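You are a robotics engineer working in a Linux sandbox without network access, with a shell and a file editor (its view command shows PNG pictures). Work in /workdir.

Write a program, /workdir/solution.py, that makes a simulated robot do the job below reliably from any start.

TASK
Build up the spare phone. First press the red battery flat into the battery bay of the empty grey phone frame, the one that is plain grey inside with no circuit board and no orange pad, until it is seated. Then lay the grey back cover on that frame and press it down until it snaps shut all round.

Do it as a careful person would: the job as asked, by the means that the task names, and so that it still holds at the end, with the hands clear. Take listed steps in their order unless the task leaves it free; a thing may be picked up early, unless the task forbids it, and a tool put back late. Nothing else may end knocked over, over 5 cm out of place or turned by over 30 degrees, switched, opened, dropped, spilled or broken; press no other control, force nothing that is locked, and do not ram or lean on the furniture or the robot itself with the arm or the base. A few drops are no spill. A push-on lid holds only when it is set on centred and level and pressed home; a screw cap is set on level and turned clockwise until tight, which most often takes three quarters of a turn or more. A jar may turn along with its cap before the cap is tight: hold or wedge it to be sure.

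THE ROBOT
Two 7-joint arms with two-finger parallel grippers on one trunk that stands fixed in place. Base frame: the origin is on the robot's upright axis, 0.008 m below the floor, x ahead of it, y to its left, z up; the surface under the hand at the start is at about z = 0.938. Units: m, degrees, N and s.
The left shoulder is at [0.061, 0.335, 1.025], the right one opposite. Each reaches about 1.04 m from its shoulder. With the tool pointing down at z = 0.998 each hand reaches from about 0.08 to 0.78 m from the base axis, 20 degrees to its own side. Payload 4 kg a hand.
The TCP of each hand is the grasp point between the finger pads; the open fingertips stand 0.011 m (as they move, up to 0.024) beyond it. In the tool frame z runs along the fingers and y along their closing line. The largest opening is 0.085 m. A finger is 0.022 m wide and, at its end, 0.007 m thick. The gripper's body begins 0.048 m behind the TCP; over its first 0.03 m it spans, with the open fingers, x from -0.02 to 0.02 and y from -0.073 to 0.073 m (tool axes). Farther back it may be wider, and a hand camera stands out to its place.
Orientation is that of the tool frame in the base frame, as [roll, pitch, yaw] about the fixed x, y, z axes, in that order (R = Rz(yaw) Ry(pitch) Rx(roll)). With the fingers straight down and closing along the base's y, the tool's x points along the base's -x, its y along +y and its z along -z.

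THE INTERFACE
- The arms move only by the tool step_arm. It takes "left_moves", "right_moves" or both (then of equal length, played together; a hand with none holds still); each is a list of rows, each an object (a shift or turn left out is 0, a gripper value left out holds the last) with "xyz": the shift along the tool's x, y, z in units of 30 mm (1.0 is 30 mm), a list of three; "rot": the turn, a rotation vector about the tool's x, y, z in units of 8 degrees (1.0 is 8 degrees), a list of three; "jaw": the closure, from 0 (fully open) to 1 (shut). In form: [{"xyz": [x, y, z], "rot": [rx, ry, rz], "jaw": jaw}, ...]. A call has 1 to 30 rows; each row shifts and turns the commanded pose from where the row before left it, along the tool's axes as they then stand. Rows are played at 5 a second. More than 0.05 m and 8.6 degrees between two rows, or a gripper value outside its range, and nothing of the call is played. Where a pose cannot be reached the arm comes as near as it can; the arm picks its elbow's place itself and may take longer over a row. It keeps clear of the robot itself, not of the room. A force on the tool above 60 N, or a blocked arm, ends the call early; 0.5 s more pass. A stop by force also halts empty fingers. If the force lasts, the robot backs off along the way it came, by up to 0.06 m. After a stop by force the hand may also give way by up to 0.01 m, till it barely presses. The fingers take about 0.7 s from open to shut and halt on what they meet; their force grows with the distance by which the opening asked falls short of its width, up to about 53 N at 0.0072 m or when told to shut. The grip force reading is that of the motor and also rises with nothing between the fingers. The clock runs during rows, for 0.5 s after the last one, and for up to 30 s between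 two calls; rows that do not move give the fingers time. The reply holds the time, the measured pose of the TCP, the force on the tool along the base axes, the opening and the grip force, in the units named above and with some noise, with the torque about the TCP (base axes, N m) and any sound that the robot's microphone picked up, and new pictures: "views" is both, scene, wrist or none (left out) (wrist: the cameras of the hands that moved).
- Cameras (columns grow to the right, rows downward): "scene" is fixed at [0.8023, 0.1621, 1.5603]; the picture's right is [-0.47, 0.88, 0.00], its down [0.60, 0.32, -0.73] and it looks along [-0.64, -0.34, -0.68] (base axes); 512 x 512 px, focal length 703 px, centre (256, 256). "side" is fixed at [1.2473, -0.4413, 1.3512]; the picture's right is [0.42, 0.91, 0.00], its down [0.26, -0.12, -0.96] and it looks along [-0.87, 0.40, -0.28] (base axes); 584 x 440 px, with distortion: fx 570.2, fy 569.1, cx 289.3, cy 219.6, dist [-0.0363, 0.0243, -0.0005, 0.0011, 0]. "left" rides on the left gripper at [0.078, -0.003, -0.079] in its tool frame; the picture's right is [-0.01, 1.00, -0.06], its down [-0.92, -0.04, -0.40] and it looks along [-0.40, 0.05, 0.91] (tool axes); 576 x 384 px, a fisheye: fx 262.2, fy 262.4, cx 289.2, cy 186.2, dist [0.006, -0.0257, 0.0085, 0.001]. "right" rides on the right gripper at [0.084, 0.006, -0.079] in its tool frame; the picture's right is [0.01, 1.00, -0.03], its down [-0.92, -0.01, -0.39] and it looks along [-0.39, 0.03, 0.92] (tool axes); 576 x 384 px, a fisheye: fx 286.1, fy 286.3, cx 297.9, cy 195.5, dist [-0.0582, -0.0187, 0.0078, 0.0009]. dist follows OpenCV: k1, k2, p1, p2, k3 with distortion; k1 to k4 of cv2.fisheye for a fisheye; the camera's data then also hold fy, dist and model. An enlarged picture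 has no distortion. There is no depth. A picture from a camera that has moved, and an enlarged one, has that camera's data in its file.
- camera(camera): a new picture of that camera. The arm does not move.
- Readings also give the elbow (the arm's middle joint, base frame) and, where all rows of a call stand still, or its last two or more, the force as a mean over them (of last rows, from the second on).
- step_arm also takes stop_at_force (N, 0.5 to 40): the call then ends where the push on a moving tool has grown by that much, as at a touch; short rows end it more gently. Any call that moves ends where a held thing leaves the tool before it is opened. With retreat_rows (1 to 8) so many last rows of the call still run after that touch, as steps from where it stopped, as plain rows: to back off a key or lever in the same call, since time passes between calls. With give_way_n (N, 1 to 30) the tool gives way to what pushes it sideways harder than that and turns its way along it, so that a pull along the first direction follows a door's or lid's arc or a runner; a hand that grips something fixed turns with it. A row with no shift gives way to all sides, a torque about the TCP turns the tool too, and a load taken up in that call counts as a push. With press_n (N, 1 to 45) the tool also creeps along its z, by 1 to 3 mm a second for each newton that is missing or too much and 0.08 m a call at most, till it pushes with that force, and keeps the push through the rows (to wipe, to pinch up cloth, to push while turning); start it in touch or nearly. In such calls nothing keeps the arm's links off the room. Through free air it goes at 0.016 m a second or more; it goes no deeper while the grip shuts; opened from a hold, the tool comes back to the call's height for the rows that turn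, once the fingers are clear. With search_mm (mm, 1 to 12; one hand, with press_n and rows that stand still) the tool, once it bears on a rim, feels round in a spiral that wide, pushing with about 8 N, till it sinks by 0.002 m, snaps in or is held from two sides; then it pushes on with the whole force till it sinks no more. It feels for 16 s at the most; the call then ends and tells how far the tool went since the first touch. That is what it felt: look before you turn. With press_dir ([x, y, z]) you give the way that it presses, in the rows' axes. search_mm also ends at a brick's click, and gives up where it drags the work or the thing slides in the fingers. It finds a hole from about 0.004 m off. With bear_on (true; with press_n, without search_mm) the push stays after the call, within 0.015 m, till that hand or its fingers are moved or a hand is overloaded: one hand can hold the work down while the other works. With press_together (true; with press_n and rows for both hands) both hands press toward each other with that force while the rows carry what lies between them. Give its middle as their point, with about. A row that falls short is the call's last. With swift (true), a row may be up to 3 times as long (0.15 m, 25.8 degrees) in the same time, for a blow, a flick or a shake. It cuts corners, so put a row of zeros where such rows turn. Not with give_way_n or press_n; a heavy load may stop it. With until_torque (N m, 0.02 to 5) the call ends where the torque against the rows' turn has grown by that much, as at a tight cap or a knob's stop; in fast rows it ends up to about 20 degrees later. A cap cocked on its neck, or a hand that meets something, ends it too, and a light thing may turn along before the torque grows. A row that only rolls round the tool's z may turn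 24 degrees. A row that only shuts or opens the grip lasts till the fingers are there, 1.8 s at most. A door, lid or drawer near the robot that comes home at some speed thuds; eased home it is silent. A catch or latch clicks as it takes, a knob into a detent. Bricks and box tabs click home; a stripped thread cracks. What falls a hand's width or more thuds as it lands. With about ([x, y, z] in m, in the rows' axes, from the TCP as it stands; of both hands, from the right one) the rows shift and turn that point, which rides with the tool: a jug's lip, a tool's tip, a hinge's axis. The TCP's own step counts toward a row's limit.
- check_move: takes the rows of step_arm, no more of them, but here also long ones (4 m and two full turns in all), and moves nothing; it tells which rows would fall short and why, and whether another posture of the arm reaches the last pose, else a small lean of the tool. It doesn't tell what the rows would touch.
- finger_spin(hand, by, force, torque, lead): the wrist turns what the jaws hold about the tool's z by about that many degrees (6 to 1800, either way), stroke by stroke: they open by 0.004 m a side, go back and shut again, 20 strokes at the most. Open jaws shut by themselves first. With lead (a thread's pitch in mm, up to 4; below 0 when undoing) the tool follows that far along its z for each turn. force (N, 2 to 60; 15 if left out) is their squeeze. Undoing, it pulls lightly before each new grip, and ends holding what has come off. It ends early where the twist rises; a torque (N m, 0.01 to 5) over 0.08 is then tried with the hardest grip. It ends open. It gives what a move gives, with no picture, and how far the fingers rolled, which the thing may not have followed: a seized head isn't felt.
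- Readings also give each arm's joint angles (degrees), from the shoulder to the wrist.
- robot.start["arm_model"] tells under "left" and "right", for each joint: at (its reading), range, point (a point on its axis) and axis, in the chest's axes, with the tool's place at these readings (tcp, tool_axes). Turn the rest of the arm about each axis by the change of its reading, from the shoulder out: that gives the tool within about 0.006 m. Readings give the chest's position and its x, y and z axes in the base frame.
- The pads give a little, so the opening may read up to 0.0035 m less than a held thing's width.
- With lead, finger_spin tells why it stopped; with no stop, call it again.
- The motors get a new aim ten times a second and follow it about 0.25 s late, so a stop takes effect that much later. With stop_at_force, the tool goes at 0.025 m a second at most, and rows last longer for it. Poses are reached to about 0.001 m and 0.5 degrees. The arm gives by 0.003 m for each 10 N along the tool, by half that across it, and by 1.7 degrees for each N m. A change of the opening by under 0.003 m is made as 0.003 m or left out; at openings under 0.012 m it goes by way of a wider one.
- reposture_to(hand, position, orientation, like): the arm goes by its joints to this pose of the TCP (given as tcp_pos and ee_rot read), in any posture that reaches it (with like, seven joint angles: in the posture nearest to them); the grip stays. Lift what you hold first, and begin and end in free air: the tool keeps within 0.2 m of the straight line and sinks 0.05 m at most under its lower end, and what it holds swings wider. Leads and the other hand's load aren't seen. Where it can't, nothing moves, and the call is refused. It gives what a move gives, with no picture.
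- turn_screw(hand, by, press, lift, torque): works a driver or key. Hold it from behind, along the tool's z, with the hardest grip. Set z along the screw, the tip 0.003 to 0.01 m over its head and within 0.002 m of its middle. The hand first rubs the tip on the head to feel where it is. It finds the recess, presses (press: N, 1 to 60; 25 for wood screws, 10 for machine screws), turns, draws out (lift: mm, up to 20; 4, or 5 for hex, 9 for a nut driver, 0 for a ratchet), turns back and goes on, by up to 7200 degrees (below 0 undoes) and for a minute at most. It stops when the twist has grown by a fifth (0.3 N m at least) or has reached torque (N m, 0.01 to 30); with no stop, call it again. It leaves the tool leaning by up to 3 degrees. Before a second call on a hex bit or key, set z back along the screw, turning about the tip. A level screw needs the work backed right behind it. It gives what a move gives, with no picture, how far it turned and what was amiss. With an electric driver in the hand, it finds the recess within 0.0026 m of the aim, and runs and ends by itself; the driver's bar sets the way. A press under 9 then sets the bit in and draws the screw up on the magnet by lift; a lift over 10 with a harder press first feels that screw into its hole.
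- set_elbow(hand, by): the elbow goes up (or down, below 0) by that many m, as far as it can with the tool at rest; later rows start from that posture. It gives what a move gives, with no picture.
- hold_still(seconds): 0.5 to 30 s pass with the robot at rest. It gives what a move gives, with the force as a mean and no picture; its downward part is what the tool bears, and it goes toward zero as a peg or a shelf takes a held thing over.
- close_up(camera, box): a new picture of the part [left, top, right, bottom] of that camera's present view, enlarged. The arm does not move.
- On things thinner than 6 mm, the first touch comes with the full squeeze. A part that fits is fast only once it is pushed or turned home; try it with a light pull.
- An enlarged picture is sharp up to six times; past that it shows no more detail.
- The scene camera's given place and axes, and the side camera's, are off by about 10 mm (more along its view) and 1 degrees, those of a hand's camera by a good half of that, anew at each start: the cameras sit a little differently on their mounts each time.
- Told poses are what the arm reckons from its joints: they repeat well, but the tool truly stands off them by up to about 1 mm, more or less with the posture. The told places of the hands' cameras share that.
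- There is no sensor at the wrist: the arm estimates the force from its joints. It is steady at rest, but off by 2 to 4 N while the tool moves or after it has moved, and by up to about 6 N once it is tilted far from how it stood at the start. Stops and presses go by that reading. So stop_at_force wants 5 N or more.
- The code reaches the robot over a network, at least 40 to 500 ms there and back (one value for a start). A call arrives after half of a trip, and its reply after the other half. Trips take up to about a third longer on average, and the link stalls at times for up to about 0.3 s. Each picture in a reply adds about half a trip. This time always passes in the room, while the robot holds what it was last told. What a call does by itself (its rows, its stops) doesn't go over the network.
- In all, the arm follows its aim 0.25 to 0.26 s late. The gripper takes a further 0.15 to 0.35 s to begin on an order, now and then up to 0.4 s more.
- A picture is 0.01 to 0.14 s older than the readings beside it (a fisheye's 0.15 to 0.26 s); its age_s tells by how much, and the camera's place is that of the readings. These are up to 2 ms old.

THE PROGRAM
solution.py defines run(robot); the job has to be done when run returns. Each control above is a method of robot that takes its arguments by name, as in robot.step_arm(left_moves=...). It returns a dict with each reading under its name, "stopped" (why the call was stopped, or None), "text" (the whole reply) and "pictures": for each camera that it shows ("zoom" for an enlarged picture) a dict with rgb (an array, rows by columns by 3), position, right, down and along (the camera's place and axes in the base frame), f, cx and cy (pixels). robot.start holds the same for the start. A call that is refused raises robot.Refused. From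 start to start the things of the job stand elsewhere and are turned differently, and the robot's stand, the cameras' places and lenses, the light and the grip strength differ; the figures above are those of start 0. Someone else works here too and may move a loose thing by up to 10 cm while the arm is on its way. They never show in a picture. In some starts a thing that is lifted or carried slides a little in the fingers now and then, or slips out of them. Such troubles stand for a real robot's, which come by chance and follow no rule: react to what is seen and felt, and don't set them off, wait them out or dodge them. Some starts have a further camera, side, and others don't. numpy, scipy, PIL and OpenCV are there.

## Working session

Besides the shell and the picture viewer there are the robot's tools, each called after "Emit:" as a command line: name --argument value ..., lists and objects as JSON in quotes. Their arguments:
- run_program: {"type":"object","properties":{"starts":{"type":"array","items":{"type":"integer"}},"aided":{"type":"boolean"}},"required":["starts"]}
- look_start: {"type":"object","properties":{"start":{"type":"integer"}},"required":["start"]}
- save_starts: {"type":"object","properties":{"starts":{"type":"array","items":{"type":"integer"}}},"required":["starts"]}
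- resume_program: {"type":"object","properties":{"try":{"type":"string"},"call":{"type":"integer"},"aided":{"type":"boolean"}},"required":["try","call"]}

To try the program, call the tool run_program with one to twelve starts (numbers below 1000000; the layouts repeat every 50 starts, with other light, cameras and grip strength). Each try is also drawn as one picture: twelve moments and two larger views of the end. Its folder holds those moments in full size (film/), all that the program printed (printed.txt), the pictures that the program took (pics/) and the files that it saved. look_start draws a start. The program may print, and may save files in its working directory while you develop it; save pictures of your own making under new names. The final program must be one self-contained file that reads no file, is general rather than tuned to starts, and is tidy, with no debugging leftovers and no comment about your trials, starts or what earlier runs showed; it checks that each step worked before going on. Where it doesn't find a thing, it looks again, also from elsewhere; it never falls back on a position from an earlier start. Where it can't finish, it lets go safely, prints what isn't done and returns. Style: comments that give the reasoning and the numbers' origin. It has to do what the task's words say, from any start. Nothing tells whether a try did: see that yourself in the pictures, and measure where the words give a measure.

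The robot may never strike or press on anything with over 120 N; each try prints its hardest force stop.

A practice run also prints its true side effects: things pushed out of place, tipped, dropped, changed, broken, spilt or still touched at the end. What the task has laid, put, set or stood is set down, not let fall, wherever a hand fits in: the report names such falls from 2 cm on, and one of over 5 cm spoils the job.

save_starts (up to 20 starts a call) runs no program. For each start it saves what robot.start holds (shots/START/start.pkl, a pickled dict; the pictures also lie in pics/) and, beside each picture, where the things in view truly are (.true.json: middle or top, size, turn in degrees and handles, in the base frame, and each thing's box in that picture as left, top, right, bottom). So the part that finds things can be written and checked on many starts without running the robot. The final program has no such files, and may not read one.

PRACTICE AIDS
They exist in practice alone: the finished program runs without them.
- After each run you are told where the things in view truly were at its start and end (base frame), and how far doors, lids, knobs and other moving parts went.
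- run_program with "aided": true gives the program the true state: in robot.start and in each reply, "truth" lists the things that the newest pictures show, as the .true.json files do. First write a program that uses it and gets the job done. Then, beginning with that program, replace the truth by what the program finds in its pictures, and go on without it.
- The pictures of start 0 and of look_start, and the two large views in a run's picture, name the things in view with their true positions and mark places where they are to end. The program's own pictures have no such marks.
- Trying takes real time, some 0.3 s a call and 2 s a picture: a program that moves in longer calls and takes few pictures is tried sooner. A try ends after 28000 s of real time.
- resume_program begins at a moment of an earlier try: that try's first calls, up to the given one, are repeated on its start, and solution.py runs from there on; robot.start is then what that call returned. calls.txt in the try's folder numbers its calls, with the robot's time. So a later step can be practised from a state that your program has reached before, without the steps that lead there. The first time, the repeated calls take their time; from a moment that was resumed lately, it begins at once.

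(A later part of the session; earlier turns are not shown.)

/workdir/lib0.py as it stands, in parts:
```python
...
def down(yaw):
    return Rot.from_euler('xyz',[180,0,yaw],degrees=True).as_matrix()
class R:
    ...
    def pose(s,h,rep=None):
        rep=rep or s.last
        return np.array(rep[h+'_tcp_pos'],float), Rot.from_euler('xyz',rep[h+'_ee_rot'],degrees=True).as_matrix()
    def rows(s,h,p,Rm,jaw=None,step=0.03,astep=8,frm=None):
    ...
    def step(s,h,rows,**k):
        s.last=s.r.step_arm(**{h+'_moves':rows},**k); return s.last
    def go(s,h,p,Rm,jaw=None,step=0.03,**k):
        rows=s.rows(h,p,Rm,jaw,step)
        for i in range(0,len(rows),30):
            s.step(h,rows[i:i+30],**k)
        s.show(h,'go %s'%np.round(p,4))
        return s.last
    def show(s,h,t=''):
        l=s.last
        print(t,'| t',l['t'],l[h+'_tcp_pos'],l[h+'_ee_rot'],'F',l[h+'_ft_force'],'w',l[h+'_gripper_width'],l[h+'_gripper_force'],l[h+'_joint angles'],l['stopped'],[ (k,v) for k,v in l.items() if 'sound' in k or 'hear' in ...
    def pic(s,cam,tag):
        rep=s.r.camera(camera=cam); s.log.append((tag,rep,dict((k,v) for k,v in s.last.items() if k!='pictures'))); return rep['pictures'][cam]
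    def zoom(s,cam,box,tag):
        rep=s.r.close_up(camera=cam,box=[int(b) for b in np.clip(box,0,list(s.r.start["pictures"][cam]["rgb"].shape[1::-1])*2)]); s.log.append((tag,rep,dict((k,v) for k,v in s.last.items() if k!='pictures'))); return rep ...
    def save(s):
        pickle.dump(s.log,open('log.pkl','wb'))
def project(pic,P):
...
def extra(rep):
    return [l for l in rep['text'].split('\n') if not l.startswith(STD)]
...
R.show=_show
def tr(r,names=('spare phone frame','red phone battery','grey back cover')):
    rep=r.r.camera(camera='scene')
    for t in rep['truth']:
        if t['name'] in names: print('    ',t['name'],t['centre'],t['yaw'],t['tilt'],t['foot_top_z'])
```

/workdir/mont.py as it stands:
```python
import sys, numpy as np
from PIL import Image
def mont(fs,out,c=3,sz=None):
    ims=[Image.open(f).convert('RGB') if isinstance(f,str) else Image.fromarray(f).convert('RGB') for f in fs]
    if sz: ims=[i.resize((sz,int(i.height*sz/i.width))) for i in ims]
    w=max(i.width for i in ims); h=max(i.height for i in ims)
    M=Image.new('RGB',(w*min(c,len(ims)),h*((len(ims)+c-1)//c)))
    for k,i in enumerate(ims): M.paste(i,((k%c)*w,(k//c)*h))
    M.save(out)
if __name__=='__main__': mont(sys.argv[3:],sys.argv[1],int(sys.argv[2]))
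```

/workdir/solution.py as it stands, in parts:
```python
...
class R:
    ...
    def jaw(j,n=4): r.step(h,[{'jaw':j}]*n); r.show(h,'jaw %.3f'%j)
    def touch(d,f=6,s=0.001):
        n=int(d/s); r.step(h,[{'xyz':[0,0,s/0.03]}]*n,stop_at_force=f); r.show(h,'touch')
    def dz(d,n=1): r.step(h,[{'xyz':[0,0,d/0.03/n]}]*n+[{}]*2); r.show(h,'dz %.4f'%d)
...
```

```bash
cd /workdir/runs/005_start0; cut -c1-250 printed.txt; tail -1 calls.txt
```

```text
go [ 0.35 -0.48  1.14] | t 3.2 [0.3493, -0.4807, 1.1404] [179.7, 0.0, 180.0] F [1.2, 1.1, -1.2] T [-0.16, 0.21, -0.07] w 0.0852 0.0 None []
go [0.425 0.25  0.98 ] | t 5.1 [0.425, 0.2498, 0.9793] [-179.9, -0.1, 179.9] F [1.3, 0.3, 2.5] T [0.02, 0.19, 0.05] w 0.0852 0.1 None []
go [0.425 0.25  0.958] | t 6.0 [0.4244, 0.2495, 0.9586] [180.0, -0.1, 180.0] F [1.2, 0.8, 2.0] T [-0.15, 0.24, 0.03] w 0.0852 0.0 None []
jaw 0.000 | t 7.5 [0.4247, 0.2499, 0.959] [180.0, 0.0, 179.9] F [1.6, 1.1, 1.6] T [-0.2, 0.31, 0.04] w 0.0852 0.0 None []
touch | t 11.3 [0.425, 0.25, 0.9483] [180.0, -0.1, 180.0] F [0.7, 0.5, 2.0] T [-0.08, 0.18, 0.13] w 0.0852 0.3 stopped in row 15 (left hand): the force on the tool changed by as much as was asked; the commanded pose now lies on the row's line, as far
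dz -0.0010 | t 12.6 [0.4253, 0.2499, 0.9493] [180.0, 0.0, 179.9] F [0.7, 0.1, 1.4] T [-0.03, 0.2, 0.1] w 0.0852 0.1 None []
dz -0.0010 | t 13.8 [0.425, 0.2499, 0.9504] [180.0, 0.0, 179.9] F [0.1, 0.3, 1.5] T [-0.1, 0.07, 0.02] w 0.0852 0.0 None []
go [0.425 0.25  0.96 ] | t 15.2 [0.4248, 0.25, 0.9599] [180.0, 0.0, 179.9] F [0.5, -1.1, -1.1] T [0.09, 0.21, 0.02] w 0.0804 0.1 None []
jaw 0.060 | t 16.7 [0.4248, 0.25, 0.9598] [180.0, 0.0, 179.9] F [0.5, -1.2, -1.0] T [0.1, 0.21, 0.02] w 0.0804 0.1 None []
touch | t 20.0 [0.4253, 0.25, 0.9502] [180.0, 0.0, 180.0] F [-0.6, -1.1, 1.8] T [0.03, 0.08, 0.01] w 0.0804 0.9 stopped in row 13 (left hand): the force on the tool changed by as much as was asked; the commanded pose now lies on the row's line, as fa
dz -0.0010 | t 21.3 [0.4253, 0.2498, 0.9513] [180.0, 0.0, 179.9] F [-0.4, -0.8, 1.5] T [0.0, 0.06, -0.01] w 0.0804 0.1 None []
dz -0.0010 | t 22.6 [0.4256, 0.2501, 0.9523] [180.0, 0.0, 179.9] F [-0.2, -0.3, 1.9] T [-0.03, 0.1, 0.0] w 0.0804 0.0 None []
go [0.425 0.25  0.962] | t 23.9 [0.4241, 0.2495, 0.9618] [-180.0, 0.0, -179.6] F [1.3, 1.3, 1.0] T [-0.14, 0.28, -0.02] w 0.0764 0.1 None []
jaw 0.110 | t 25.4 [0.4241, 0.2495, 0.9618] [-180.0, 0.0, -179.6] F [1.3, 1.3, 0.9] T [-0.15, 0.28, -0.03] w 0.0764 0.0 None []
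touch | t 28.8 [0.4242, 0.2498, 0.9516] [-180.0, 0.0, -179.5] F [-0.6, -0.3, 2.6] T [0.2, 0.03, -0.04] w 0.0764 0.3 stopped in row 13 (left hand): the force on the tool changed by as much as was asked; the commanded pose now lies on the row's line, a
dz -0.0010 | t 30.1 [0.4246, 0.2496, 0.9528] [-180.0, 0.0, -179.6] F [0.7, -0.4, 2.5] T [0.17, 0.21, -0.07] w 0.0764 0.1 None []
dz -0.0010 | t 31.4 [0.4244, 0.2497, 0.9536] [-180.0, 0.0, -179.6] F [0.7, 0.3, 1.5] T [0.1, 0.23, -0.11] w 0.0764 0.0 None []
go [0.425 0.25  0.964] | t 32.8 [0.4249, 0.2505, 0.9641] [-180.0, 0.0, 179.9] F [0.7, 1.0, 1.0] T [-0.03, 0.23, -0.12] w 0.0684 0.1 None []
jaw 0.200 | t 34.2 [0.4249, 0.2505, 0.964] [-180.0, 0.0, 179.9] F [0.8, 1.0, 1.0] T [-0.02, 0.24, -0.12] w 0.0684 0.1 None []
touch | t 37.8 [0.4252, 0.25, 0.9542] [-180.0, -0.1, -180.0] F [0.4, -0.3, 1.7] T [0.16, 0.23, -0.09] w 0.0684 0.7 stopped in row 14 (left hand): the force on the tool changed by as much as was asked; the commanded pose now lies on the row's line, as
dz -0.0010 | t 39.0 [0.4254, 0.2501, 0.9553] [-180.0, 0.0, 179.9] F [1.2, -0.2, 0.6] T [0.15, 0.3, -0.12] w 0.0684 0.1 None []
dz -0.0010 | t 40.4 [0.4253, 0.2499, 0.9563] [-180.0, 0.0, 179.9] F [1.4, 0.1, 0.8] T [0.06, 0.32, -0.13] w 0.0684 0.0 None []
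go [0.425 0.25  0.967] | t 41.7 [0.4243, 0.2501, 0.9668] [-180.0, 0.0, 179.9] F [0.1, -1.3, 0.2] T [0.26, 0.1, -0.11] w 0.0612 0.1 None []
jaw 0.280 | t 43.2 [0.4243, 0.2502, 0.9666] [-180.0, 0.0, 179.9] F [0.1, -1.3, 0.1] T [0.27, 0.1, -0.12] w 0.0612 0.1 None []
touch | t 47.0 [0.4248, 0.2498, 0.956] [-180.0, 0.0, -180.0] F [1.2, -1.2, 0.2] T [0.22, 0.29, -0.07] w 0.0612 0.2 stopped in row 16 (left hand): the force on the tool changed by as much as was asked; the commanded pose now lies on the row's line, as
dz -0.0010 | t 48.3 [0.425, 0.2501, 0.9572] [-180.0, 0.0, 179.9] F [1.2, -0.6, -0.6] T [0.12, 0.28, -0.08] w 0.0612 0.0 None []
dz -0.0010 | t 49.6 [0.4249, 0.25, 0.9582] [-180.0, 0.0, 179.9] F [0.6, -0.4, 0.1] T [0.09, 0.16, -0.11] w 0.0612 0.0 None []
go [0.425 0.25  0.97 ] | t 51.0 [0.4247, 0.2499, 0.9697] [-180.0, 0.0, 179.9] F [0.5, 0.5, 1.1] T [-0.1, 0.17, -0.1] w 0.0344 0.1 None []
jaw 0.600 | t 52.5 [0.4246, 0.2499, 0.9697] [-180.0, 0.0, 179.9] F [0.4, 0.5, 1.1] T [-0.1, 0.17, -0.09] w 0.0344 0.0 None []
touch | t 55.4 [0.4248, 0.25, 0.9605] [-180.0, 0.0, -180.0] F [1.5, 1.0, 3.2] T [-0.02, 0.24, -0.01] w 0.0344 0.1 stopped in row 11 (left hand): the force on the tool changed by as much as was asked; the commanded pose now lies on the row's line, as 
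dz -0.0010 | t 56.6 [0.4249, 0.2499, 0.9616] [-180.0, 0.0, 179.9] F [1.1, 0.1, 1.7] T [0.08, 0.1, 0.0] w 0.0344 0.1 None []
dz -0.0010 | t 58.0 [0.4249, 0.2501, 0.9627] [-180.0, 0.0, 179.9] F [0.3, 0.5, 1.0] T [0.03, 0.03, -0.06] w 0.0344 0.0 None []
go [0.425 0.25  0.972] | t 59.4 [0.4247, 0.25, 0.9724] [-180.0, 0.0, 179.9] F [1.1, -0.6, 1.2] T [0.05, 0.15, -0.19] w 0.0 38.5 None []
jaw 1.000 | t 60.9 [0.4247, 0.25, 0.9723] [-180.0, 0.0, 179.9] F [1.1, -0.6, 1.2] T [0.05, 0.15, -0.19] w 0.0 38.1 None []
touch | t 64.6 [0.4248, 0.2501, 0.9616] [-180.0, -0.1, 179.9] F [0.8, -0.9, 3.0] T [0.18, 0.17, -0.14] w 0.0 38.2 stopped in row 15 (left hand): the force on the tool changed by as much as was asked; the commanded pose now lies on the row's line, as 
dz -0.0010 | t 65.8 [0.4252, 0.25, 0.9625] [-180.0, 0.0, -180.0] F [0.2, -1.1, 1.9] T [0.24, 0.04, -0.17] w 0.0 38.3 None []
dz -0.0010 | t 67.1 [0.4251, 0.2502, 0.9635] [-180.0, 0.0, -180.0] F [0.6, -0.6, 1.1] T [0.19, 0.08, -0.2] w 0.0 38.5 None []
go [0.425 0.25  0.99 ] | t 68.5 [0.425, 0.2501, 0.9905] [-180.0, 0.3, -179.7] F [0.2, -0.4, 0.0] T [0.15, 0.09, -0.07] w 0.0684 0.0 None []
go [0.425  0.1297 0.97  ] | t 70.3 [0.4241, 0.129, 0.9688] [179.7, -0.2, 177.2] F [0.1, 0.1, 0.9] T [0.07, 0.14, -0.09] w 0.0684 0.0 None []
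39 70.3 s step_arm
```

```bash
cd /workdir; cat >> lib0.py <<'E'
def _step(s,h,rows,**k):
    p,Rm=s.cmd[h]; p0=p
    for row in rows:
        p=p+Rm@np.array(row.get('xyz',[0,0,0]))*0.03; Rm=Rm@Rot.from_rotvec(np.radians(np.array(row.get('rot',[0,0,0]))*8.)).as_matrix()
    s.last=s.r.step_arm(**{h+'_moves':rows},**k)
    if s.last['stopped'] or 'press_n' in k:
        p=p0+Rm[:,2]*(Rm[:,2]@(s.pose(h)[0]-p0))
    s.cmd[h]=(p,Rm); return s.last
def _go(s,h,p,Rm,jaw=None,step=0.03,**k):
    rows=s.rows(h,p,Rm,jaw,step,frm=s.cmd[h])+[{}]*2
    for i in range(0,len(rows),30): s.step(h,rows[i:i+30],**k)
    s.show(h,'go %s'%np.round(p,4))
def _show(s,h,t=''):
    l=s.last
    print(t,'| t',l['t'],l[h+'_tcp_pos'],l[h+'_ee_rot'],'F',l[h+'_ft_force'],'T',l[h+'_torque'],'w',l[h+'_gripper_width'],l[h+'_gripper_force'],[e.replace("the force on the tool changed by as much as was asked; the commanded pose now lies on the row's line, as far along as the tool got",'force') for e in extra(l)])
R.step=_step; R.go=_go; R.show=_show
def _jaw(r,h,w,n=4): r.step(h,[{'jaw':float(np.clip(1-w/0.0852,0,1))}]*n); r.show(h,'jaw %.4f'%w)
def _touch(r,h,d,f=6,s=0.001):
    n=int(d/s); r.step(h,[{'xyz':[0,0,s/0.03]}]*n,stop_at_force=f); r.show(h,'touch')
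def _dz(r,h,d,n=1): r.step(h,[{'xyz':[0,0,d/0.03/n]}]*n+[{}]*2); r.show(h,'dz %.4f'%d)
R.jaw=_jaw; R.touch=_touch; R.dz=_dz
def _side(r,c,tag,w=50):
    if 'side' not in r.r.start['pictures']: r.r.start['pictures']['side']=r.pic('side','s')
    uv=project(r.r.start['pictures']['side'],c)[0]
    r.zoom('side',[uv[0]-w,uv[1]-w*.75,uv[0]+w,uv[1]+w*.75],tag)
    for t in r.log[-1][1]['truth']:
        if t['name'] in ('spare phone frame','red phone battery','grey back cover'): print('    ',t['name'],t['centre'],t['yaw'],t['tilt'],t['foot_top_z'])
R.side=_side
E
cat lib0.py > solution.py; cat >> solution.py <<'E'
def run(robot):
    r=R(robot); h='left'
    F=[0.41,-0.0278,0.945]
    r.go('right',[0.35,-0.48,1.14],down(180))
    r.go(h,[0.4249,0.1293,0.965],down(177),jaw=0.2)
    r.touch(h,0.02)
    r.dz(h,-0.0025)
    r.jaw(h,0.058)
    r.dz(h,-0.015,3)
    r.pic(h,'held'); r.zoom(h,[150,130,430,384],'held')
    r.go(h,[0.39984,-0.02554,0.972],down(353.55))
    r.pic(h,'over'); r.zoom(h,[150,130,430,384],'over'); r.side(F,'over')
    r.touch(h,0.02); r.zoom(h,[150,130,430,384],'down'); r.side(F,'down')
    r.jaw(h,0.067); r.dz(h,-0.02,3)
    r.zoom(h,[150,100,430,354],'rel'); r.side(F,'rel')
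    r.jaw(h,0.0)
    r.touch(h,0.025)
    for i in range(12): r.dz(h,0.001)
    r.dz(h,-0.03,6)
    r.zoom(h,[150,100,430,354],'pressed'); r.side(F,'pressed')
    r.save()
E
```

```text
(no output)
```

Emit:
run_program --starts '[0]' --aided true

```text
start 0: the program ran to its end; ended at 55 s after 36 calls; force stops 0; side effects: none; picture: runs/006_start0/film.png
truly, at the start (base frame, m): spare phone frame middle [0.42, -0.027, 0.941], turned -96.0 degrees; grey back cover middle [0.446, -0.195, 0.941], turned -175.0 degrees; red phone battery middle [0.425, 0.13, 0.94], turned 87.0 degrees; scrap shield can middle [0.603, 0.082, 0.946], turned 106.0 degrees; scrap shield can middle [0.598, 0.063, 0.946], turned -134.0 degrees; steel scrap dish middle [0.606, 0.071, 0.947], turned 106.0 degrees; battery bracket middle [0.603, -0.119, 0.945], turned to 0.0 degrees (shut 0.0, open 95.0); scrap shield can middle [0.617, 0.069, 0.946], turned -14.0 degrees; black phone under repair middle [0.625, -0.123, 0.941], turned 139.0 degrees; corroded green board middle [0.62, 0.233, 0.939], turned -174.0 degrees; green phone battery middle [0.638, -0.108, 0.942], turned 139.0 degrees; cleaner start button middle [0.705, 0.197, 1.011], slid to -0.0 (shut 0.0, open 0.003); phone power key middle [0.57, -0.377, 0.941], slid to -0.0 (shut 0.0, open 0.001); black back cover middle [0.609, -0.361, 0.942], turned 173.0 degrees; hot plate dial middle [0.706, 0.025, 0.996], turned to 0.0 degrees (shut 0.0, open 90.0); customer phone middle [0.609, -0.361, 0.941], turned 173.0 degrees
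truly, at the end (base frame, m): spare phone frame middle [0.42, -0.028, 0.941], turned -96.0 degrees; red phone battery middle [0.4, -0.026, 0.942], turned -97.0 degrees; grey back cover middle [0.446, -0.195, 0.941], turned -175.0 degrees; scrap shield can middle [0.598, 0.063, 0.946], turned -134.0 degrees; battery bracket middle [0.603, -0.119, 0.945], turned to 0.0 degrees (shut 0.0, open 95.0); steel scrap dish middle [0.606, 0.071, 0.947], turned 106.0 degrees; scrap shield can middle [0.603, 0.082, 0.946], turned 106.0 degrees; scrap shield can middle [0.617, 0.069, 0.946], turned -14.0 degrees; black phone under repair middle [0.625, -0.123, 0.941], turned 139.0 degrees; green phone battery middle [0.638, -0.108, 0.942], turned 139.0 degrees; alcohol dispenser dish middle [0.61, -0.499, 1.023], slid to -0.0 (shut 0.0, open 0.005); alcohol dispenser middle [0.61, -0.499, 0.977], turned 94.0 degrees; hot plate dial middle [0.706, 0.025, 0.996], turned to 0.0 degrees (shut 0.0, open 90.0); corroded green board middle [0.62, 0.233, 0.939], turned -174.0 degrees; black back cover middle [0.609, -0.361, 0.942], turned 173.0 degrees; customer phone middle [0.609, -0.361, 0.941], turned 173.0 degrees
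truly, parts that move: battery bracket turns from 0 (shut) to 95 (open) degrees: 0 at the start, 0 to 0 on the way, 0 at the end; cleaner start button slides from 0 (shut) to 3 (open) mm: -0 at the start, -0 to -0 on the way, -0 at the end; phone power key slides from 0 (shut) to 1 (open) mm: -0 at the start, -0 to -0 on the way, -0 at the end; hot plate dial turns from 0 (shut) to 90 (open) degrees: 0 at the start, 0 to 0 on the way, 0 at the end; alcohol dispenser dish slides from 0 (shut) to 5 (open) mm: -0 at the start, -0 to -0 on the way, -0 at the end
0 | t 27.5 [0.3999, -0.0261, 0.9618] [180.0, 0.0, -6.3] F [0.8, 1.4, 1.3] T [-0.09, 0.14, -0.07] w 0.0672 0.1 []
dz -0.0200 | t 29.2 [0.3998, -0.0263, 0.9814] [180.0, 0.0, -6.3] F [0.7, -1.1, 1.0] T [0.21, 0.13, -0.21] w 0.0672 0.1 []
     spare phone frame [0.42, -0.028, 0.941] -96.0 0 [0.938, 0.943]
     red phone battery [0.4, -0.026, 0.943] -97.0 0 [0.941, 0.945]
     grey back cover [0.446, -0.195, 0.941] -175.0 0 [0.938, 0.945]
jaw 0.0000 | t 32.3 [0.3997, -0.0263, 0.9813] [180.0, 0.1, -6.3] F [0.7, -1.1, 1.0] T [0.2, 0.12, -0.21] w 0.0 41.4 []
touch | t 36.6 [0.3999, -0.0263, 0.9681] [180.0, 0.1, -6.3] F [-0.5, 0.4, 1.8] T [-0.08, -0.13, -0.15] w 0.0 43.0 ['stopped in row 18 (left hand): force']
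dz 0.0010 | t 37.8 [0.3999, -0.0264, 0.968] [180.0, 0.0, -6.3] F [-0.4, 0.4, 3.3] T [-0.08, -0.13, -0.15] w 0.0 42.8 []
dz 0.0010 | t 39.1 [0.4, -0.0265, 0.9679] [179.9, 0.0, -6.3] F [-0.5, 0.5, 5.0] T [-0.09, -0.12, -0.14] w 0.0 43.1 []
dz 0.0010 | t 40.4 [0.3998, -0.0262, 0.9678] [179.8, -0.1, -6.3] F [-0.1, 0.1, 6.3] T [-0.11, -0.1, -0.14] w 0.0 42.8 []
dz 0.0010 | t 41.6 [0.4, -0.0265, 0.9677] [179.8, -0.1, -6.3] F [-0.5, 0.9, 8.0] T [-0.1, -0.08, -0.15] w 0.0 42.5 []
dz 0.0010 | t 43.0 [0.3998, -0.0265, 0.9667] [179.8, -0.1, -6.3] F [-0.2, 0.4, 7.8] T [-0.16, -0.1, -0.12] w 0.0 43.0 ['heard: snap']
dz 0.0010 | t 44.3 [0.3998, -0.0265, 0.9666] [179.9, -0.1, -6.3] F [-1.1, 2.0, 9.7] T [-0.12, -0.07, -0.14] w 0.0 42.9 []
dz 0.0010 | t 45.6 [0.3999, -0.0265, 0.9666] [179.8, -0.1, -6.3] F [-1.4, 2.2, 11.3] T [-0.1, -0.06, -0.13] w 0.0 42.6 []
dz 0.0010 | t 46.8 [0.3999, -0.0266, 0.9665] [179.8, -0.1, -6.3] F [-1.7, 2.6, 13.0] T [-0.1, -0.07, -0.13] w 0.0 43.4 []
dz 0.0010 | t 48.1 [0.3999, -0.0266, 0.9665] [179.8, -0.1, -6.3] F [-2.0, 2.9, 14.7] T [-0.09, -0.06, -0.13] w 0.0 43.0 []
dz 0.0010 | t 49.4 [0.3999, -0.0266, 0.9665] [179.8, -0.1, -6.3] F [-2.2, 3.1, 16.4] T [-0.09, -0.04, -0.13] w 0.0 43.0 []
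dz 0.0010 | t 50.7 [0.3999, -0.0266, 0.9665] [179.7, -0.2, -6.3] F [-2.5, 3.5, 18.0] T [-0.08, -0.04, -0.13] w 0.0 42.8 []
dz 0.0010 | t 52.0 [0.3999, -0.0266, 0.9664] [179.7, -0.2, -6.3] F [-2.8, 3.8, 19.7] T [-0.06, -0.02, -0.12] w 0.0 43.1 []
dz -0.0300 | t 54.3 [0.4, -0.0257, 0.9857] [180.0, 0.0, -6.3] F [1.4, 1.2, 0.4] T [-0.07, 0.14, -0.33] w 0.0 41.7 []
     spare phone frame [0.42, -0.028, 0.941] -96.0 0 [0.938, 0.943]
     red phone battery [0.4, -0.026, 0.942] -97.0 0 [0.94, 0.943]
     grey back cover [0.446, -0.195, 0.941] -175.0 0 [0.938, 0.945]
```

```bash
cd /workdir/runs/006_start0; cut -c1-250 printed.txt | head -28; tail -1 calls.txt; python3 ../../mont.py ../../pics/a.png 3 pics/*zoom.png
```

```text
go [ 0.35 -0.48  1.14] | t 3.6 [0.3495, -0.4807, 1.14] [179.9, -0.1, 179.9] F [0.9, 0.8, -1.2] T [-0.08, 0.15, -0.05] w 0.0852 0.0 []
go [0.4249 0.1293 0.965 ] | t 5.7 [0.4247, 0.1289, 0.9647] [-179.9, -0.3, 177.2] F [1.4, -0.6, 1.6] T [0.12, 0.25, 0.01] w 0.0684 0.1 []
touch | t 9.4 [0.4251, 0.1291, 0.9542] [-180.0, -0.2, 177.3] F [-0.5, -1.1, 1.5] T [0.22, -0.07, -0.04] w 0.0684 0.3 ['stopped in row 15 (left hand): force']
dz -0.0025 | t 10.7 [0.4251, 0.1291, 0.9564] [-179.9, -0.2, 177.2] F [0.4, -1.5, 1.2] T [0.22, -0.03, -0.04] w 0.0684 0.0 []
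jaw 0.0580 | t 12.7 [0.425, 0.1292, 0.9567] [-180.0, -0.2, 177.2] F [1.1, 0.5, 1.3] T [-0.07, 0.09, -0.07] w 0.0612 15.7 []
dz -0.0150 | t 14.4 [0.4252, 0.1294, 0.9719] [-180.0, -0.2, 177.3] F [1.0, -0.4, -1.0] T [0.06, 0.13, -0.14] w 0.0612 15.4 []
go [ 0.3998 -0.0255  0.972 ] | t 20.7 [0.3999, -0.0261, 0.9715] [179.9, 0.1, -6.6] F [-0.4, 0.6, -0.1] T [-0.04, 0.01, -0.14] w 0.0612 15.9 []
     spare phone frame [0.42, -0.027, 0.941] -96.0 0 [0.938, 0.943]
     red phone battery [0.4, -0.026, 0.955] -97.0 0 [0.953, 0.957]
     grey back cover [0.446, -0.195, 0.941] -175.0 0 [0.938, 0.945]
touch | t 24.9 [0.3998, -0.0262, 0.9617] [180.0, 0.1, -6.6] F [1.4, 1.4, 2.6] T [-0.06, 0.21, -0.06] w 0.0612 15.5 ['stopped in row 13 (left hand): force']
     spare phone frame [0.42, -0.028, 0.941] -96.0 0 [0.938, 0.943]
     red phone battery [0.4, -0.026, 0.945] -97.0 0 [0.943, 0.947]
     grey back cover [0.446, -0.195, 0.941] -175.0 0 [0.938, 0.945]
jaw 0.0670 | t 27.5 [0.3999, -0.0261, 0.9618] [180.0, 0.0, -6.3] F [0.8, 1.4, 1.3] T [-0.09, 0.14, -0.07] w 0.0672 0.1 []
dz -0.0200 | t 29.2 [0.3998, -0.0263, 0.9814] [180.0, 0.0, -6.3] F [0.7, -1.1, 1.0] T [0.21, 0.13, -0.21] w 0.0672 0.1 []
     spare phone frame [0.42, -0.028, 0.941] -96.0 0 [0.938, 0.943]
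     red phone battery [0.4, -0.026, 0.943] -97.0 0 [0.941, 0.945]
     grey back cover [0.446, -0.195, 0.941] -175.0 0 [0.938, 0.945]
jaw 0.0000 | t 32.3 [0.3997, -0.0263, 0.9813] [180.0, 0.1, -6.3] F [0.7, -1.1, 1.0] T [0.2, 0.12, -0.21] w 0.0 41.4 []
touch | t 36.6 [0.3999, -0.0263, 0.9681] [180.0, 0.1, -6.3] F [-0.5, 0.4, 1.8] T [-0.08, -0.13, -0.15] w 0.0 43.0 ['stopped in row 18 (left hand): force']
dz 0.0010 | t 37.8 [0.3999, -0.0264, 0.968] [180.0, 0.0, -6.3] F [-0.4, 0.4, 3.3] T [-0.08, -0.13, -0.15] w 0.0 42.8 []
dz 0.0010 | t 39.1 [0.4, -0.0265, 0.9679] [179.9, 0.0, -6.3] F [-0.5, 0.5, 5.0] T [-0.09, -0.12, -0.14] w 0.0 43.1 []
dz 0.0010 | t 40.4 [0.3998, -0.0262, 0.9678] [179.8, -0.1, -6.3] F [-0.1, 0.1, 6.3] T [-0.11, -0.1, -0.14] w 0.0 42.8 []
dz 0.0010 | t 41.6 [0.4, -0.0265, 0.9677] [179.8, -0.1, -6.3] F [-0.5, 0.9, 8.0] T [-0.1, -0.08, -0.15] w 0.0 42.5 []
dz 0.0010 | t 43.0 [0.3998, -0.0265, 0.9667] [179.8, -0.1, -6.3] F [-0.2, 0.4, 7.8] T [-0.16, -0.1, -0.12] w 0.0 43.0 ['heard: snap']
dz 0.0010 | t 44.3 [0.3998, -0.0265, 0.9666] [179.9, -0.1, -6.3] F [-1.1, 2.0, 9.7] T [-0.12, -0.07, -0.14] w 0.0 42.9 []
dz 0.0010 | t 45.6 [0.3999, -0.0265, 0.9666] [179.8, -0.1, -6.3] F [-1.4, 2.2, 11.3] T [-0.1, -0.06, -0.13] w 0.0 42.6 []
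36 54.7 s close_up
```

View /workdir/pics/a.png

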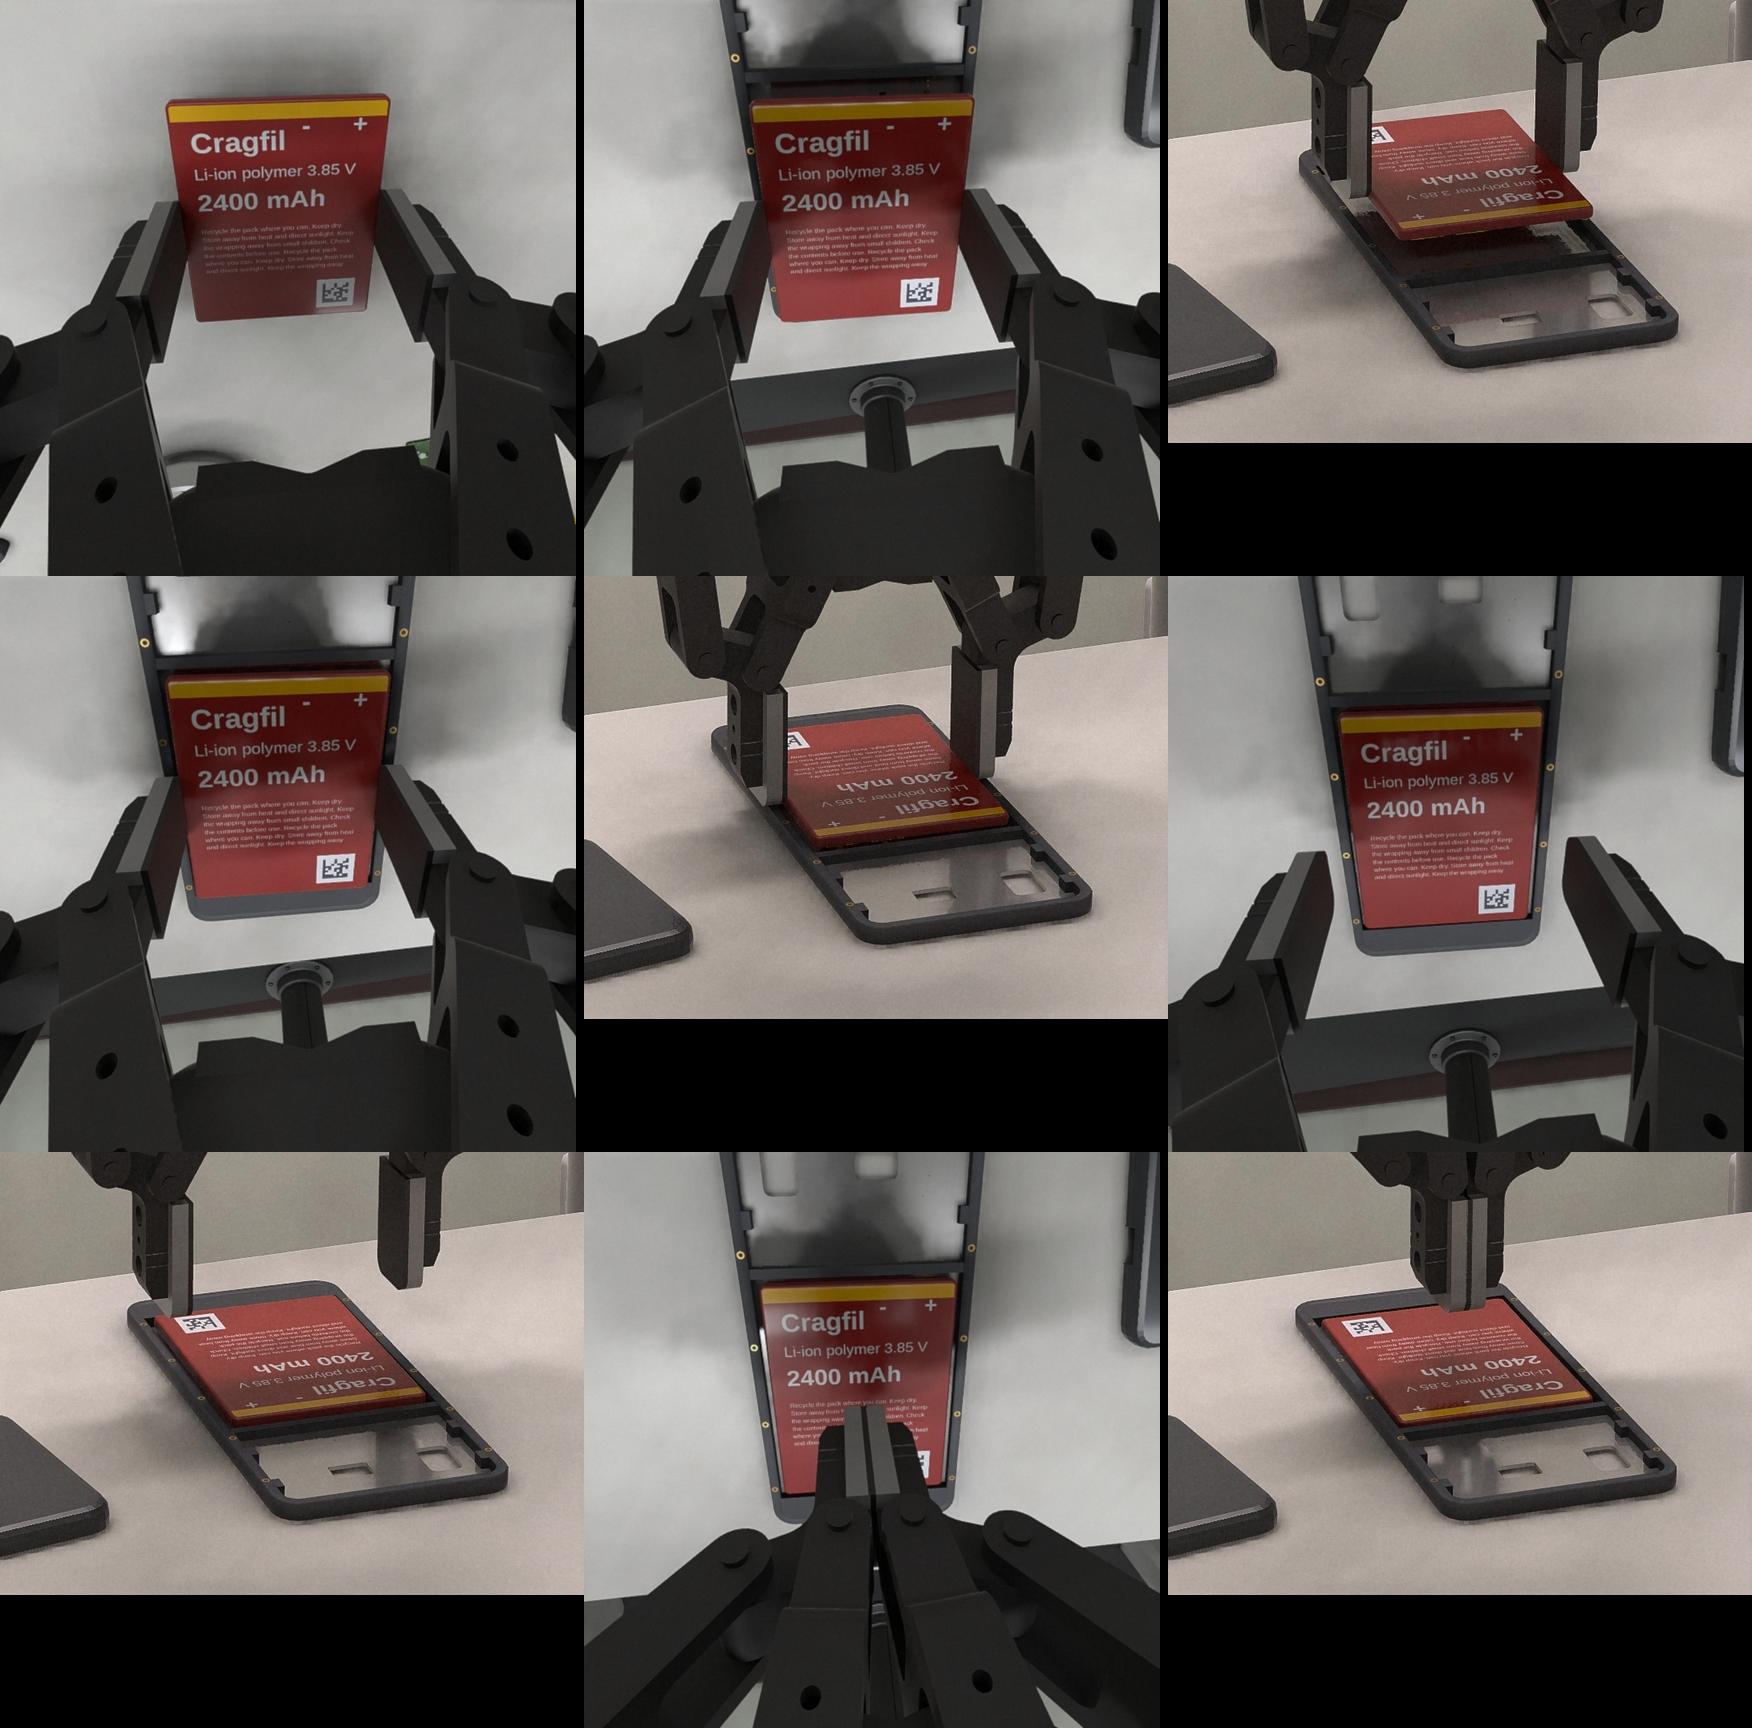

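```bash
cd /workdir; cat lib0.py > solution.py; cat >> solution.py <<'E'
def run(robot):
    r=R(robot); h='left'
    robot.start['pictures']['left']=r.pic(h,'x')
    r.cmd[h]=(np.array([0.39984,-0.02554,0.9858]),down(353.55))
    F=[0.42,-0.0278,0.945]
    r.go(h,[0.4455,-0.1955,0.985],down(275),jaw=0.0)
    r.go(h,[0.4455,-0.1955,0.96],down(275),jaw=0.0)
    r.touch(h,0.02)
    r.dz(h,-0.005)
    r.jaw(h,0.072)
    r.dz(h,-0.018,3)
    r.pic(h,'held'); r.zoom(h,[120,30,440,350],'held')
    r.go(h,[0.41972,-0.02779,0.972],down(353.55))
    r.pic(h,'over'); r.zoom(h,[120,30,440,350],'over'); r.side(F,'over')
    r.touch(h,0.028); r.zoom(h,[120,30,440,350],'down'); r.side(F,'down')
    r.jaw(h,0.085); r.dz(h,-0.025,3)
    r.zoom(h,[120,30,440,350],'rel'); r.side(F,'rel')
    r.jaw(h,0.0)
    r.touch(h,0.025)
    for i in range(14): r.dz(h,0.002)
    r.dz(h,-0.045,6)
    r.zoom(h,[120,30,440,350],'pressed'); r.side(F,'pressed')
    r.save()
E
```

```text
(no output)
```

Emit:
resume_program --try "006_start0" --call 34 --aided true

```text
start 0: the program ran to its end; ended at 110 s after 40 calls; force stops 0; side effects: none; picture: runs/007_start0/film.png
truly, at the start (base frame, m): spare phone frame middle [0.42, -0.027, 0.941], turned -96.0 degrees; grey back cover middle [0.446, -0.195, 0.941], turned -175.0 degrees; red phone battery middle [0.425, 0.13, 0.94], turned 87.0 degrees; scrap shield can middle [0.603, 0.082, 0.946], turned 106.0 degrees; scrap shield can middle [0.598, 0.063, 0.946], turned -134.0 degrees; steel scrap dish middle [0.606, 0.071, 0.947], turned 106.0 degrees; battery bracket middle [0.603, -0.119, 0.945], turned to 0.0 degrees (shut 0.0, open 95.0); scrap shield can middle [0.617, 0.069, 0.946], turned -14.0 degrees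; black phone under repair middle [0.625, -0.123, 0.941], turned 139.0 degrees; corroded green board middle [0.62, 0.233, 0.939], turned -174.0 degrees; green phone battery middle [0.638, -0.108, 0.942], turned 139.0 degrees; cleaner start button middle [0.705, 0.197, 1.011], slid to -0.0 (shut 0.0, open 0.003); phone power key middle [0.57, -0.377, 0.941], slid to -0.0 (shut 0.0, open 0.001); black back cover middle [0.609, -0.361, 0.942], turned 173.0 degrees; hot plate dial middle [0.706, 0.025, 0.996], turned to 0.0 degrees (shut 0.0, open 90.0); customer phone middle [0.609, -0.361, 0.941], turned 173.0 degrees
truly, at the end (base frame, m): spare phone frame middle [0.42, -0.028, 0.941], turned -96.0 degrees; grey back cover middle [0.42, -0.028, 0.942], turned -97.0 degrees; red phone battery middle [0.4, -0.026, 0.942], turned -97.0 degrees; scrap shield can middle [0.598, 0.063, 0.946], turned -134.0 degrees; battery bracket middle [0.603, -0.119, 0.945], turned to 0.0 degrees (shut 0.0, open 95.0); steel scrap dish middle [0.606, 0.071, 0.947], turned 106.0 degrees; scrap shield can middle [0.603, 0.082, 0.946], turned 106.0 degrees; scrap shield can middle [0.617, 0.069, 0.946], turned -14.0 degrees; black phone under repair middle [0.625, -0.123, 0.941], turned 139.0 degrees; green phone battery middle [0.638, -0.108, 0.942], turned 139.0 degrees; alcohol dispenser dish middle [0.61, -0.499, 1.023], slid to -0.0 (shut 0.0, open 0.005); hot plate dial middle [0.706, 0.025, 0.996], turned to 0.0 degrees (shut 0.0, open 90.0); alcohol dispenser middle [0.61, -0.499, 0.977], turned 94.0 degrees; corroded green board middle [0.62, 0.233, 0.939], turned -174.0 degrees; black spudger middle [0.742, -0.141, 0.94], turned 122.0 degrees; black back cover middle [0.609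, -0.361, 0.942], turned 173.0 degrees
truly, parts that move: battery bracket turns from 0 (shut) to 95 (open) degrees: 0 at the start, 0 to 0 on the way, 0 at the end; cleaner start button slides from 0 (shut) to 3 (open) mm: -0 at the start, -0 to -0 on the way, -0 at the end; phone power key slides from 0 (shut) to 1 (open) mm: -0 at the start, -0 to -0 on the way, -0 at the end; hot plate dial turns from 0 (shut) to 90 (open) degrees: 0 at the start, 0 to 0 on the way, 0 at the end; alcohol dispenser dish slides from 0 (shut) to 5 (open) mm: -0 at the start, -0 to -0 on the way, -0 at the end; bracket screw turns from 0 (shut) to 720 (open) degrees: 0 at the start, 0 to 0 on the way, 0 at the end
w 0.0852 0.1 []
     spare phone frame [0.42, -0.028, 0.941] -96.0 0 [0.938, 0.943]
     grey back cover [0.42, -0.028, 0.943] -97.0 0 [0.939, 0.946]
     red phone battery [0.4, -0.026, 0.942] -97.0 0 [0.94, 0.943]
jaw 0.0000 | t 85.0 [0.4204, -0.0281, 0.9832] [179.8, 0.2, -6.4] F [1.8, -1.5, -0.8] T [0.1, 0.4, -0.19] w 0.0 42.3 []
touch | t 89.0 [0.4206, -0.0285, 0.9697] [179.9, 0.2, -6.4] F [0.7, 0.3, 1.9] T [0.02, 0.22, -0.14] w 0.0 42.6 ['stopped in row 16 (left hand): force']
dz 0.0020 | t 90.2 [0.4204, -0.0281, 0.9696] [179.8, 0.2, -6.4] F [0.8, 0.3, 4.2] T [0.04, 0.24, -0.17] w 0.0 43.0 []
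dz 0.0020 | t 91.5 [0.4206, -0.0283, 0.9695] [179.7, 0.1, -6.4] F [0.5, 0.5, 7.4] T [0.05, 0.25, -0.17] w 0.0 42.2 []
dz 0.0020 | t 92.8 [0.4207, -0.0283, 0.9694] [179.6, 0.0, -6.5] F [1.0, -0.2, 10.1] T [0.03, 0.25, -0.17] w 0.0 42.6 []
dz 0.0020 | t 94.1 [0.4208, -0.0286, 0.9693] [179.6, 0.0, -6.4] F [-0.6, 1.6, 13.6] T [0.09, 0.3, -0.17] w 0.0 42.9 []
dz 0.0020 | t 95.4 [0.4208, -0.0286, 0.9693] [179.5, -0.1, -6.5] F [-0.3, 0.9, 16.6] T [0.08, 0.3, -0.17] w 0.0 42.7 []
dz 0.0020 | t 96.7 [0.4208, -0.0286, 0.9692] [179.5, -0.1, -6.5] F [-0.5, 1.2, 18.2] T [0.09, 0.31, -0.17] w 0.0 42.6 []
dz 0.0020 | t 97.9 [0.4206, -0.0287, 0.9693] [179.4, -0.2, -6.5] F [-1.1, 1.8, 21.4] T [0.1, 0.32, -0.18] w 0.0 42.3 []
dz 0.0020 | t 99.2 [0.4206, -0.0288, 0.9693] [179.4, -0.2, -6.5] F [-1.7, 2.5, 24.6] T [0.11, 0.36, -0.18] w 0.0 42.4 []
dz 0.0020 | t 100.5 [0.4207, -0.0288, 0.9692] [179.3, -0.3, -6.5] F [-2.3, 3.2, 27.8] T [0.13, 0.38, -0.17] w 0.0 42.9 []
dz 0.0020 | t 101.8 [0.4207, -0.0289, 0.9691] [179.3, -0.3, -6.5] F [-3.0, 3.9, 31.1] T [0.16, 0.4, -0.18] w 0.0 43.1 []
dz 0.0020 | t 103.0 [0.4208, -0.0285, 0.968] [179.3, -0.3, -6.4] F [-4.6, 3.5, 32.5] T [0.41, 0.37, -0.17] w 0.0 42.7 ['heard: snap']
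dz 0.0020 | t 104.3 [0.4209, -0.0285, 0.968] [179.2, -0.3, -6.4] F [-4.7, 3.7, 35.4] T [0.4, 0.4, -0.17] w 0.0 43.3 []
dz 0.0020 | t 105.6 [0.4209, -0.0285, 0.968] [179.1, -0.4, -6.4] F [-5.4, 4.4, 38.6] T [0.42, 0.42, -0.17] w 0.0 42.9 []
dz 0.0020 | t 106.9 [0.421, -0.0286, 0.968] [179.1, -0.4, -6.5] F [-6.0, 5.2, 41.8] T [0.45, 0.46, -0.17] w 0.0 42.5 []
dz -0.0450 | t 109.2 [0.4202, -0.028, 0.9871] [179.8, 0.2, -6.4] F [2.1, -1.1, 0.1] T [0.23, 0.3, -0.24] w 0.0 42.3 []
     spare phone frame [0.42, -0.028, 0.941] -96.0 0 [0.938, 0.943]
     grey back cover [0.42, -0.028, 0.942] -97.0 0 [0.938, 0.945]
     red phone battery [0.4, -0.026, 0.942] -97.0 0 [0.94, 0.943]
```

```bash
cd /workdir/runs/007*; cut -c1-250 printed.txt | head -24; cat calls.txt | tail -36 | head -16; python3 ../../mont.py ../../pics/a.png 3 $(ls pics/*zoom.png | tail -9)
```

```text
go [ 0.4455 -0.1955  0.985 ] | t 57.6 [0.4462, -0.1956, 0.9845] [179.8, 0.0, -84.8] F [0.2, 1.5, 1.2] T [-0.22, 0.22, -0.17] w 0.0852 0.0 []
go [ 0.4455 -0.1955  0.96  ] | t 58.9 [0.4461, -0.196, 0.9596] [179.8, 0.0, -84.7] F [0.8, -0.7, 0.8] T [0.12, 0.17, -0.12] w 0.0852 0.2 []
touch | t 63.1 [0.4459, -0.1959, 0.948] [179.9, 0.0, -84.7] F [-1.3, 0.1, 1.7] T [0.06, -0.11, -0.04] w 0.0852 0.2 ['stopped in row 17 (left hand): force']
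dz -0.0050 | t 64.3 [0.446, -0.196, 0.9529] [179.9, -0.1, -84.7] F [-0.1, -1.6, -0.4] T [0.2, 0.02, -0.19] w 0.0852 0.1 []
jaw 0.0720 | t 66.8 [0.446, -0.1959, 0.953] [179.9, 0.0, -84.7] F [0.9, -1.3, -0.4] T [0.15, 0.16, -0.18] w 0.0756 19.8 []
dz -0.0180 | t 68.4 [0.446, -0.1957, 0.9709] [179.9, 0.0, -84.7] F [0.1, 0.9, -0.2] T [-0.07, 0.12, -0.04] w 0.0756 20.0 []
go [ 0.4197 -0.0278  0.972 ] | t 72.1 [0.4203, -0.0278, 0.972] [179.8, 0.0, -6.3] F [1.7, -0.4, -0.1] T [0.12, 0.2, -0.08] w 0.0756 19.6 []
     spare phone frame [0.42, -0.028, 0.941] -96.0 0 [0.938, 0.943]
     grey back cover [0.42, -0.027, 0.96] -97.0 0 [0.956, 0.964]
     red phone battery [0.4, -0.026, 0.942] -97.0 0 [0.94, 0.943]
touch | t 77.7 [0.4199, -0.0284, 0.9575] [179.6, 0.1, -6.5] F [-0.8, -0.2, 0.0] T [0.04, -0.03, -0.01] w 0.0756 20.1 ['stopped in row 19 (left hand): force']
     spare phone frame [0.42, -0.028, 0.941] -96.0 0 [0.938, 0.943]
     grey back cover [0.42, -0.028, 0.946] -97.0 0 [0.942, 0.95]
     red phone battery [0.4, -0.026, 0.942] -97.0 0 [0.94, 0.943]
jaw 0.0850 | t 80.1 [0.42, -0.0285, 0.9578] [179.6, 0.1, -6.5] F [-0.8, -0.2, 0.2] T [0.04, -0.04, -0.02] w 0.0852 0.0 []
dz -0.0250 | t 81.8 [0.4203, -0.0283, 0.9829] [179.6, 0.1, -6.5] F [-0.1, 0.3, 0.6] T [-0.15, 0.15, -0.21] w 0.0852 0.1 []
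     spare phone frame [0.42, -0.028, 0.941] -96.0 0 [0.938, 0.943]
     grey back cover [0.42, -0.028, 0.943] -97.0 0 [0.939, 0.946]
     red phone battery [0.4, -0.026, 0.942] -97.0 0 [0.94, 0.943]
jaw 0.0000 | t 85.0 [0.4204, -0.0281, 0.9832] [179.8, 0.2, -6.4] F [1.8, -1.5, -0.8] T [0.1, 0.4, -0.19] w 0.0 42.3 []
touch | t 89.0 [0.4206, -0.0285, 0.9697] [179.9, 0.2, -6.4] F [0.7, 0.3, 1.9] T [0.02, 0.22, -0.14] w 0.0 42.6 ['stopped in row 16 (left hand): force']
dz 0.0020 | t 90.2 [0.4204, -0.0281, 0.9696] [179.8, 0.2, -6.4] F [0.8, 0.3, 4.2] T [0.04, 0.24, -0.17] w 0.0 43.0 []
dz 0.0020 | t 91.5 [0.4206, -0.0283, 0.9695] [179.7, 0.1, -6.4] F [0.5, 0.5, 7.4] T [0.05, 0.25, -0.17] w 0.0 42.2 []
dz 0.0020 | t 92.8 [0.4207, -0.0283, 0.9694] [179.6, 0.0, -6.5] F [1.0, -0.2, 10.1] T [0.03, 0.25, -0.17] w 0.0 42.6 []
39 64.3 s step_arm
40 66.8 s step_arm
41 68.4 s step_arm
42 68.6 s camera
43 68.9 s close_up
44 72.1 s step_arm
45 72.3 s camera
46 72.5 s close_up
47 72.8 s camera
48 73.1 s close_up
49 77.7 s step_arm
50 77.9 s close_up
51 78.2 s close_up
52 80.1 s step_arm
53 81.8 s step_arm
54 82.0 s close_up
```

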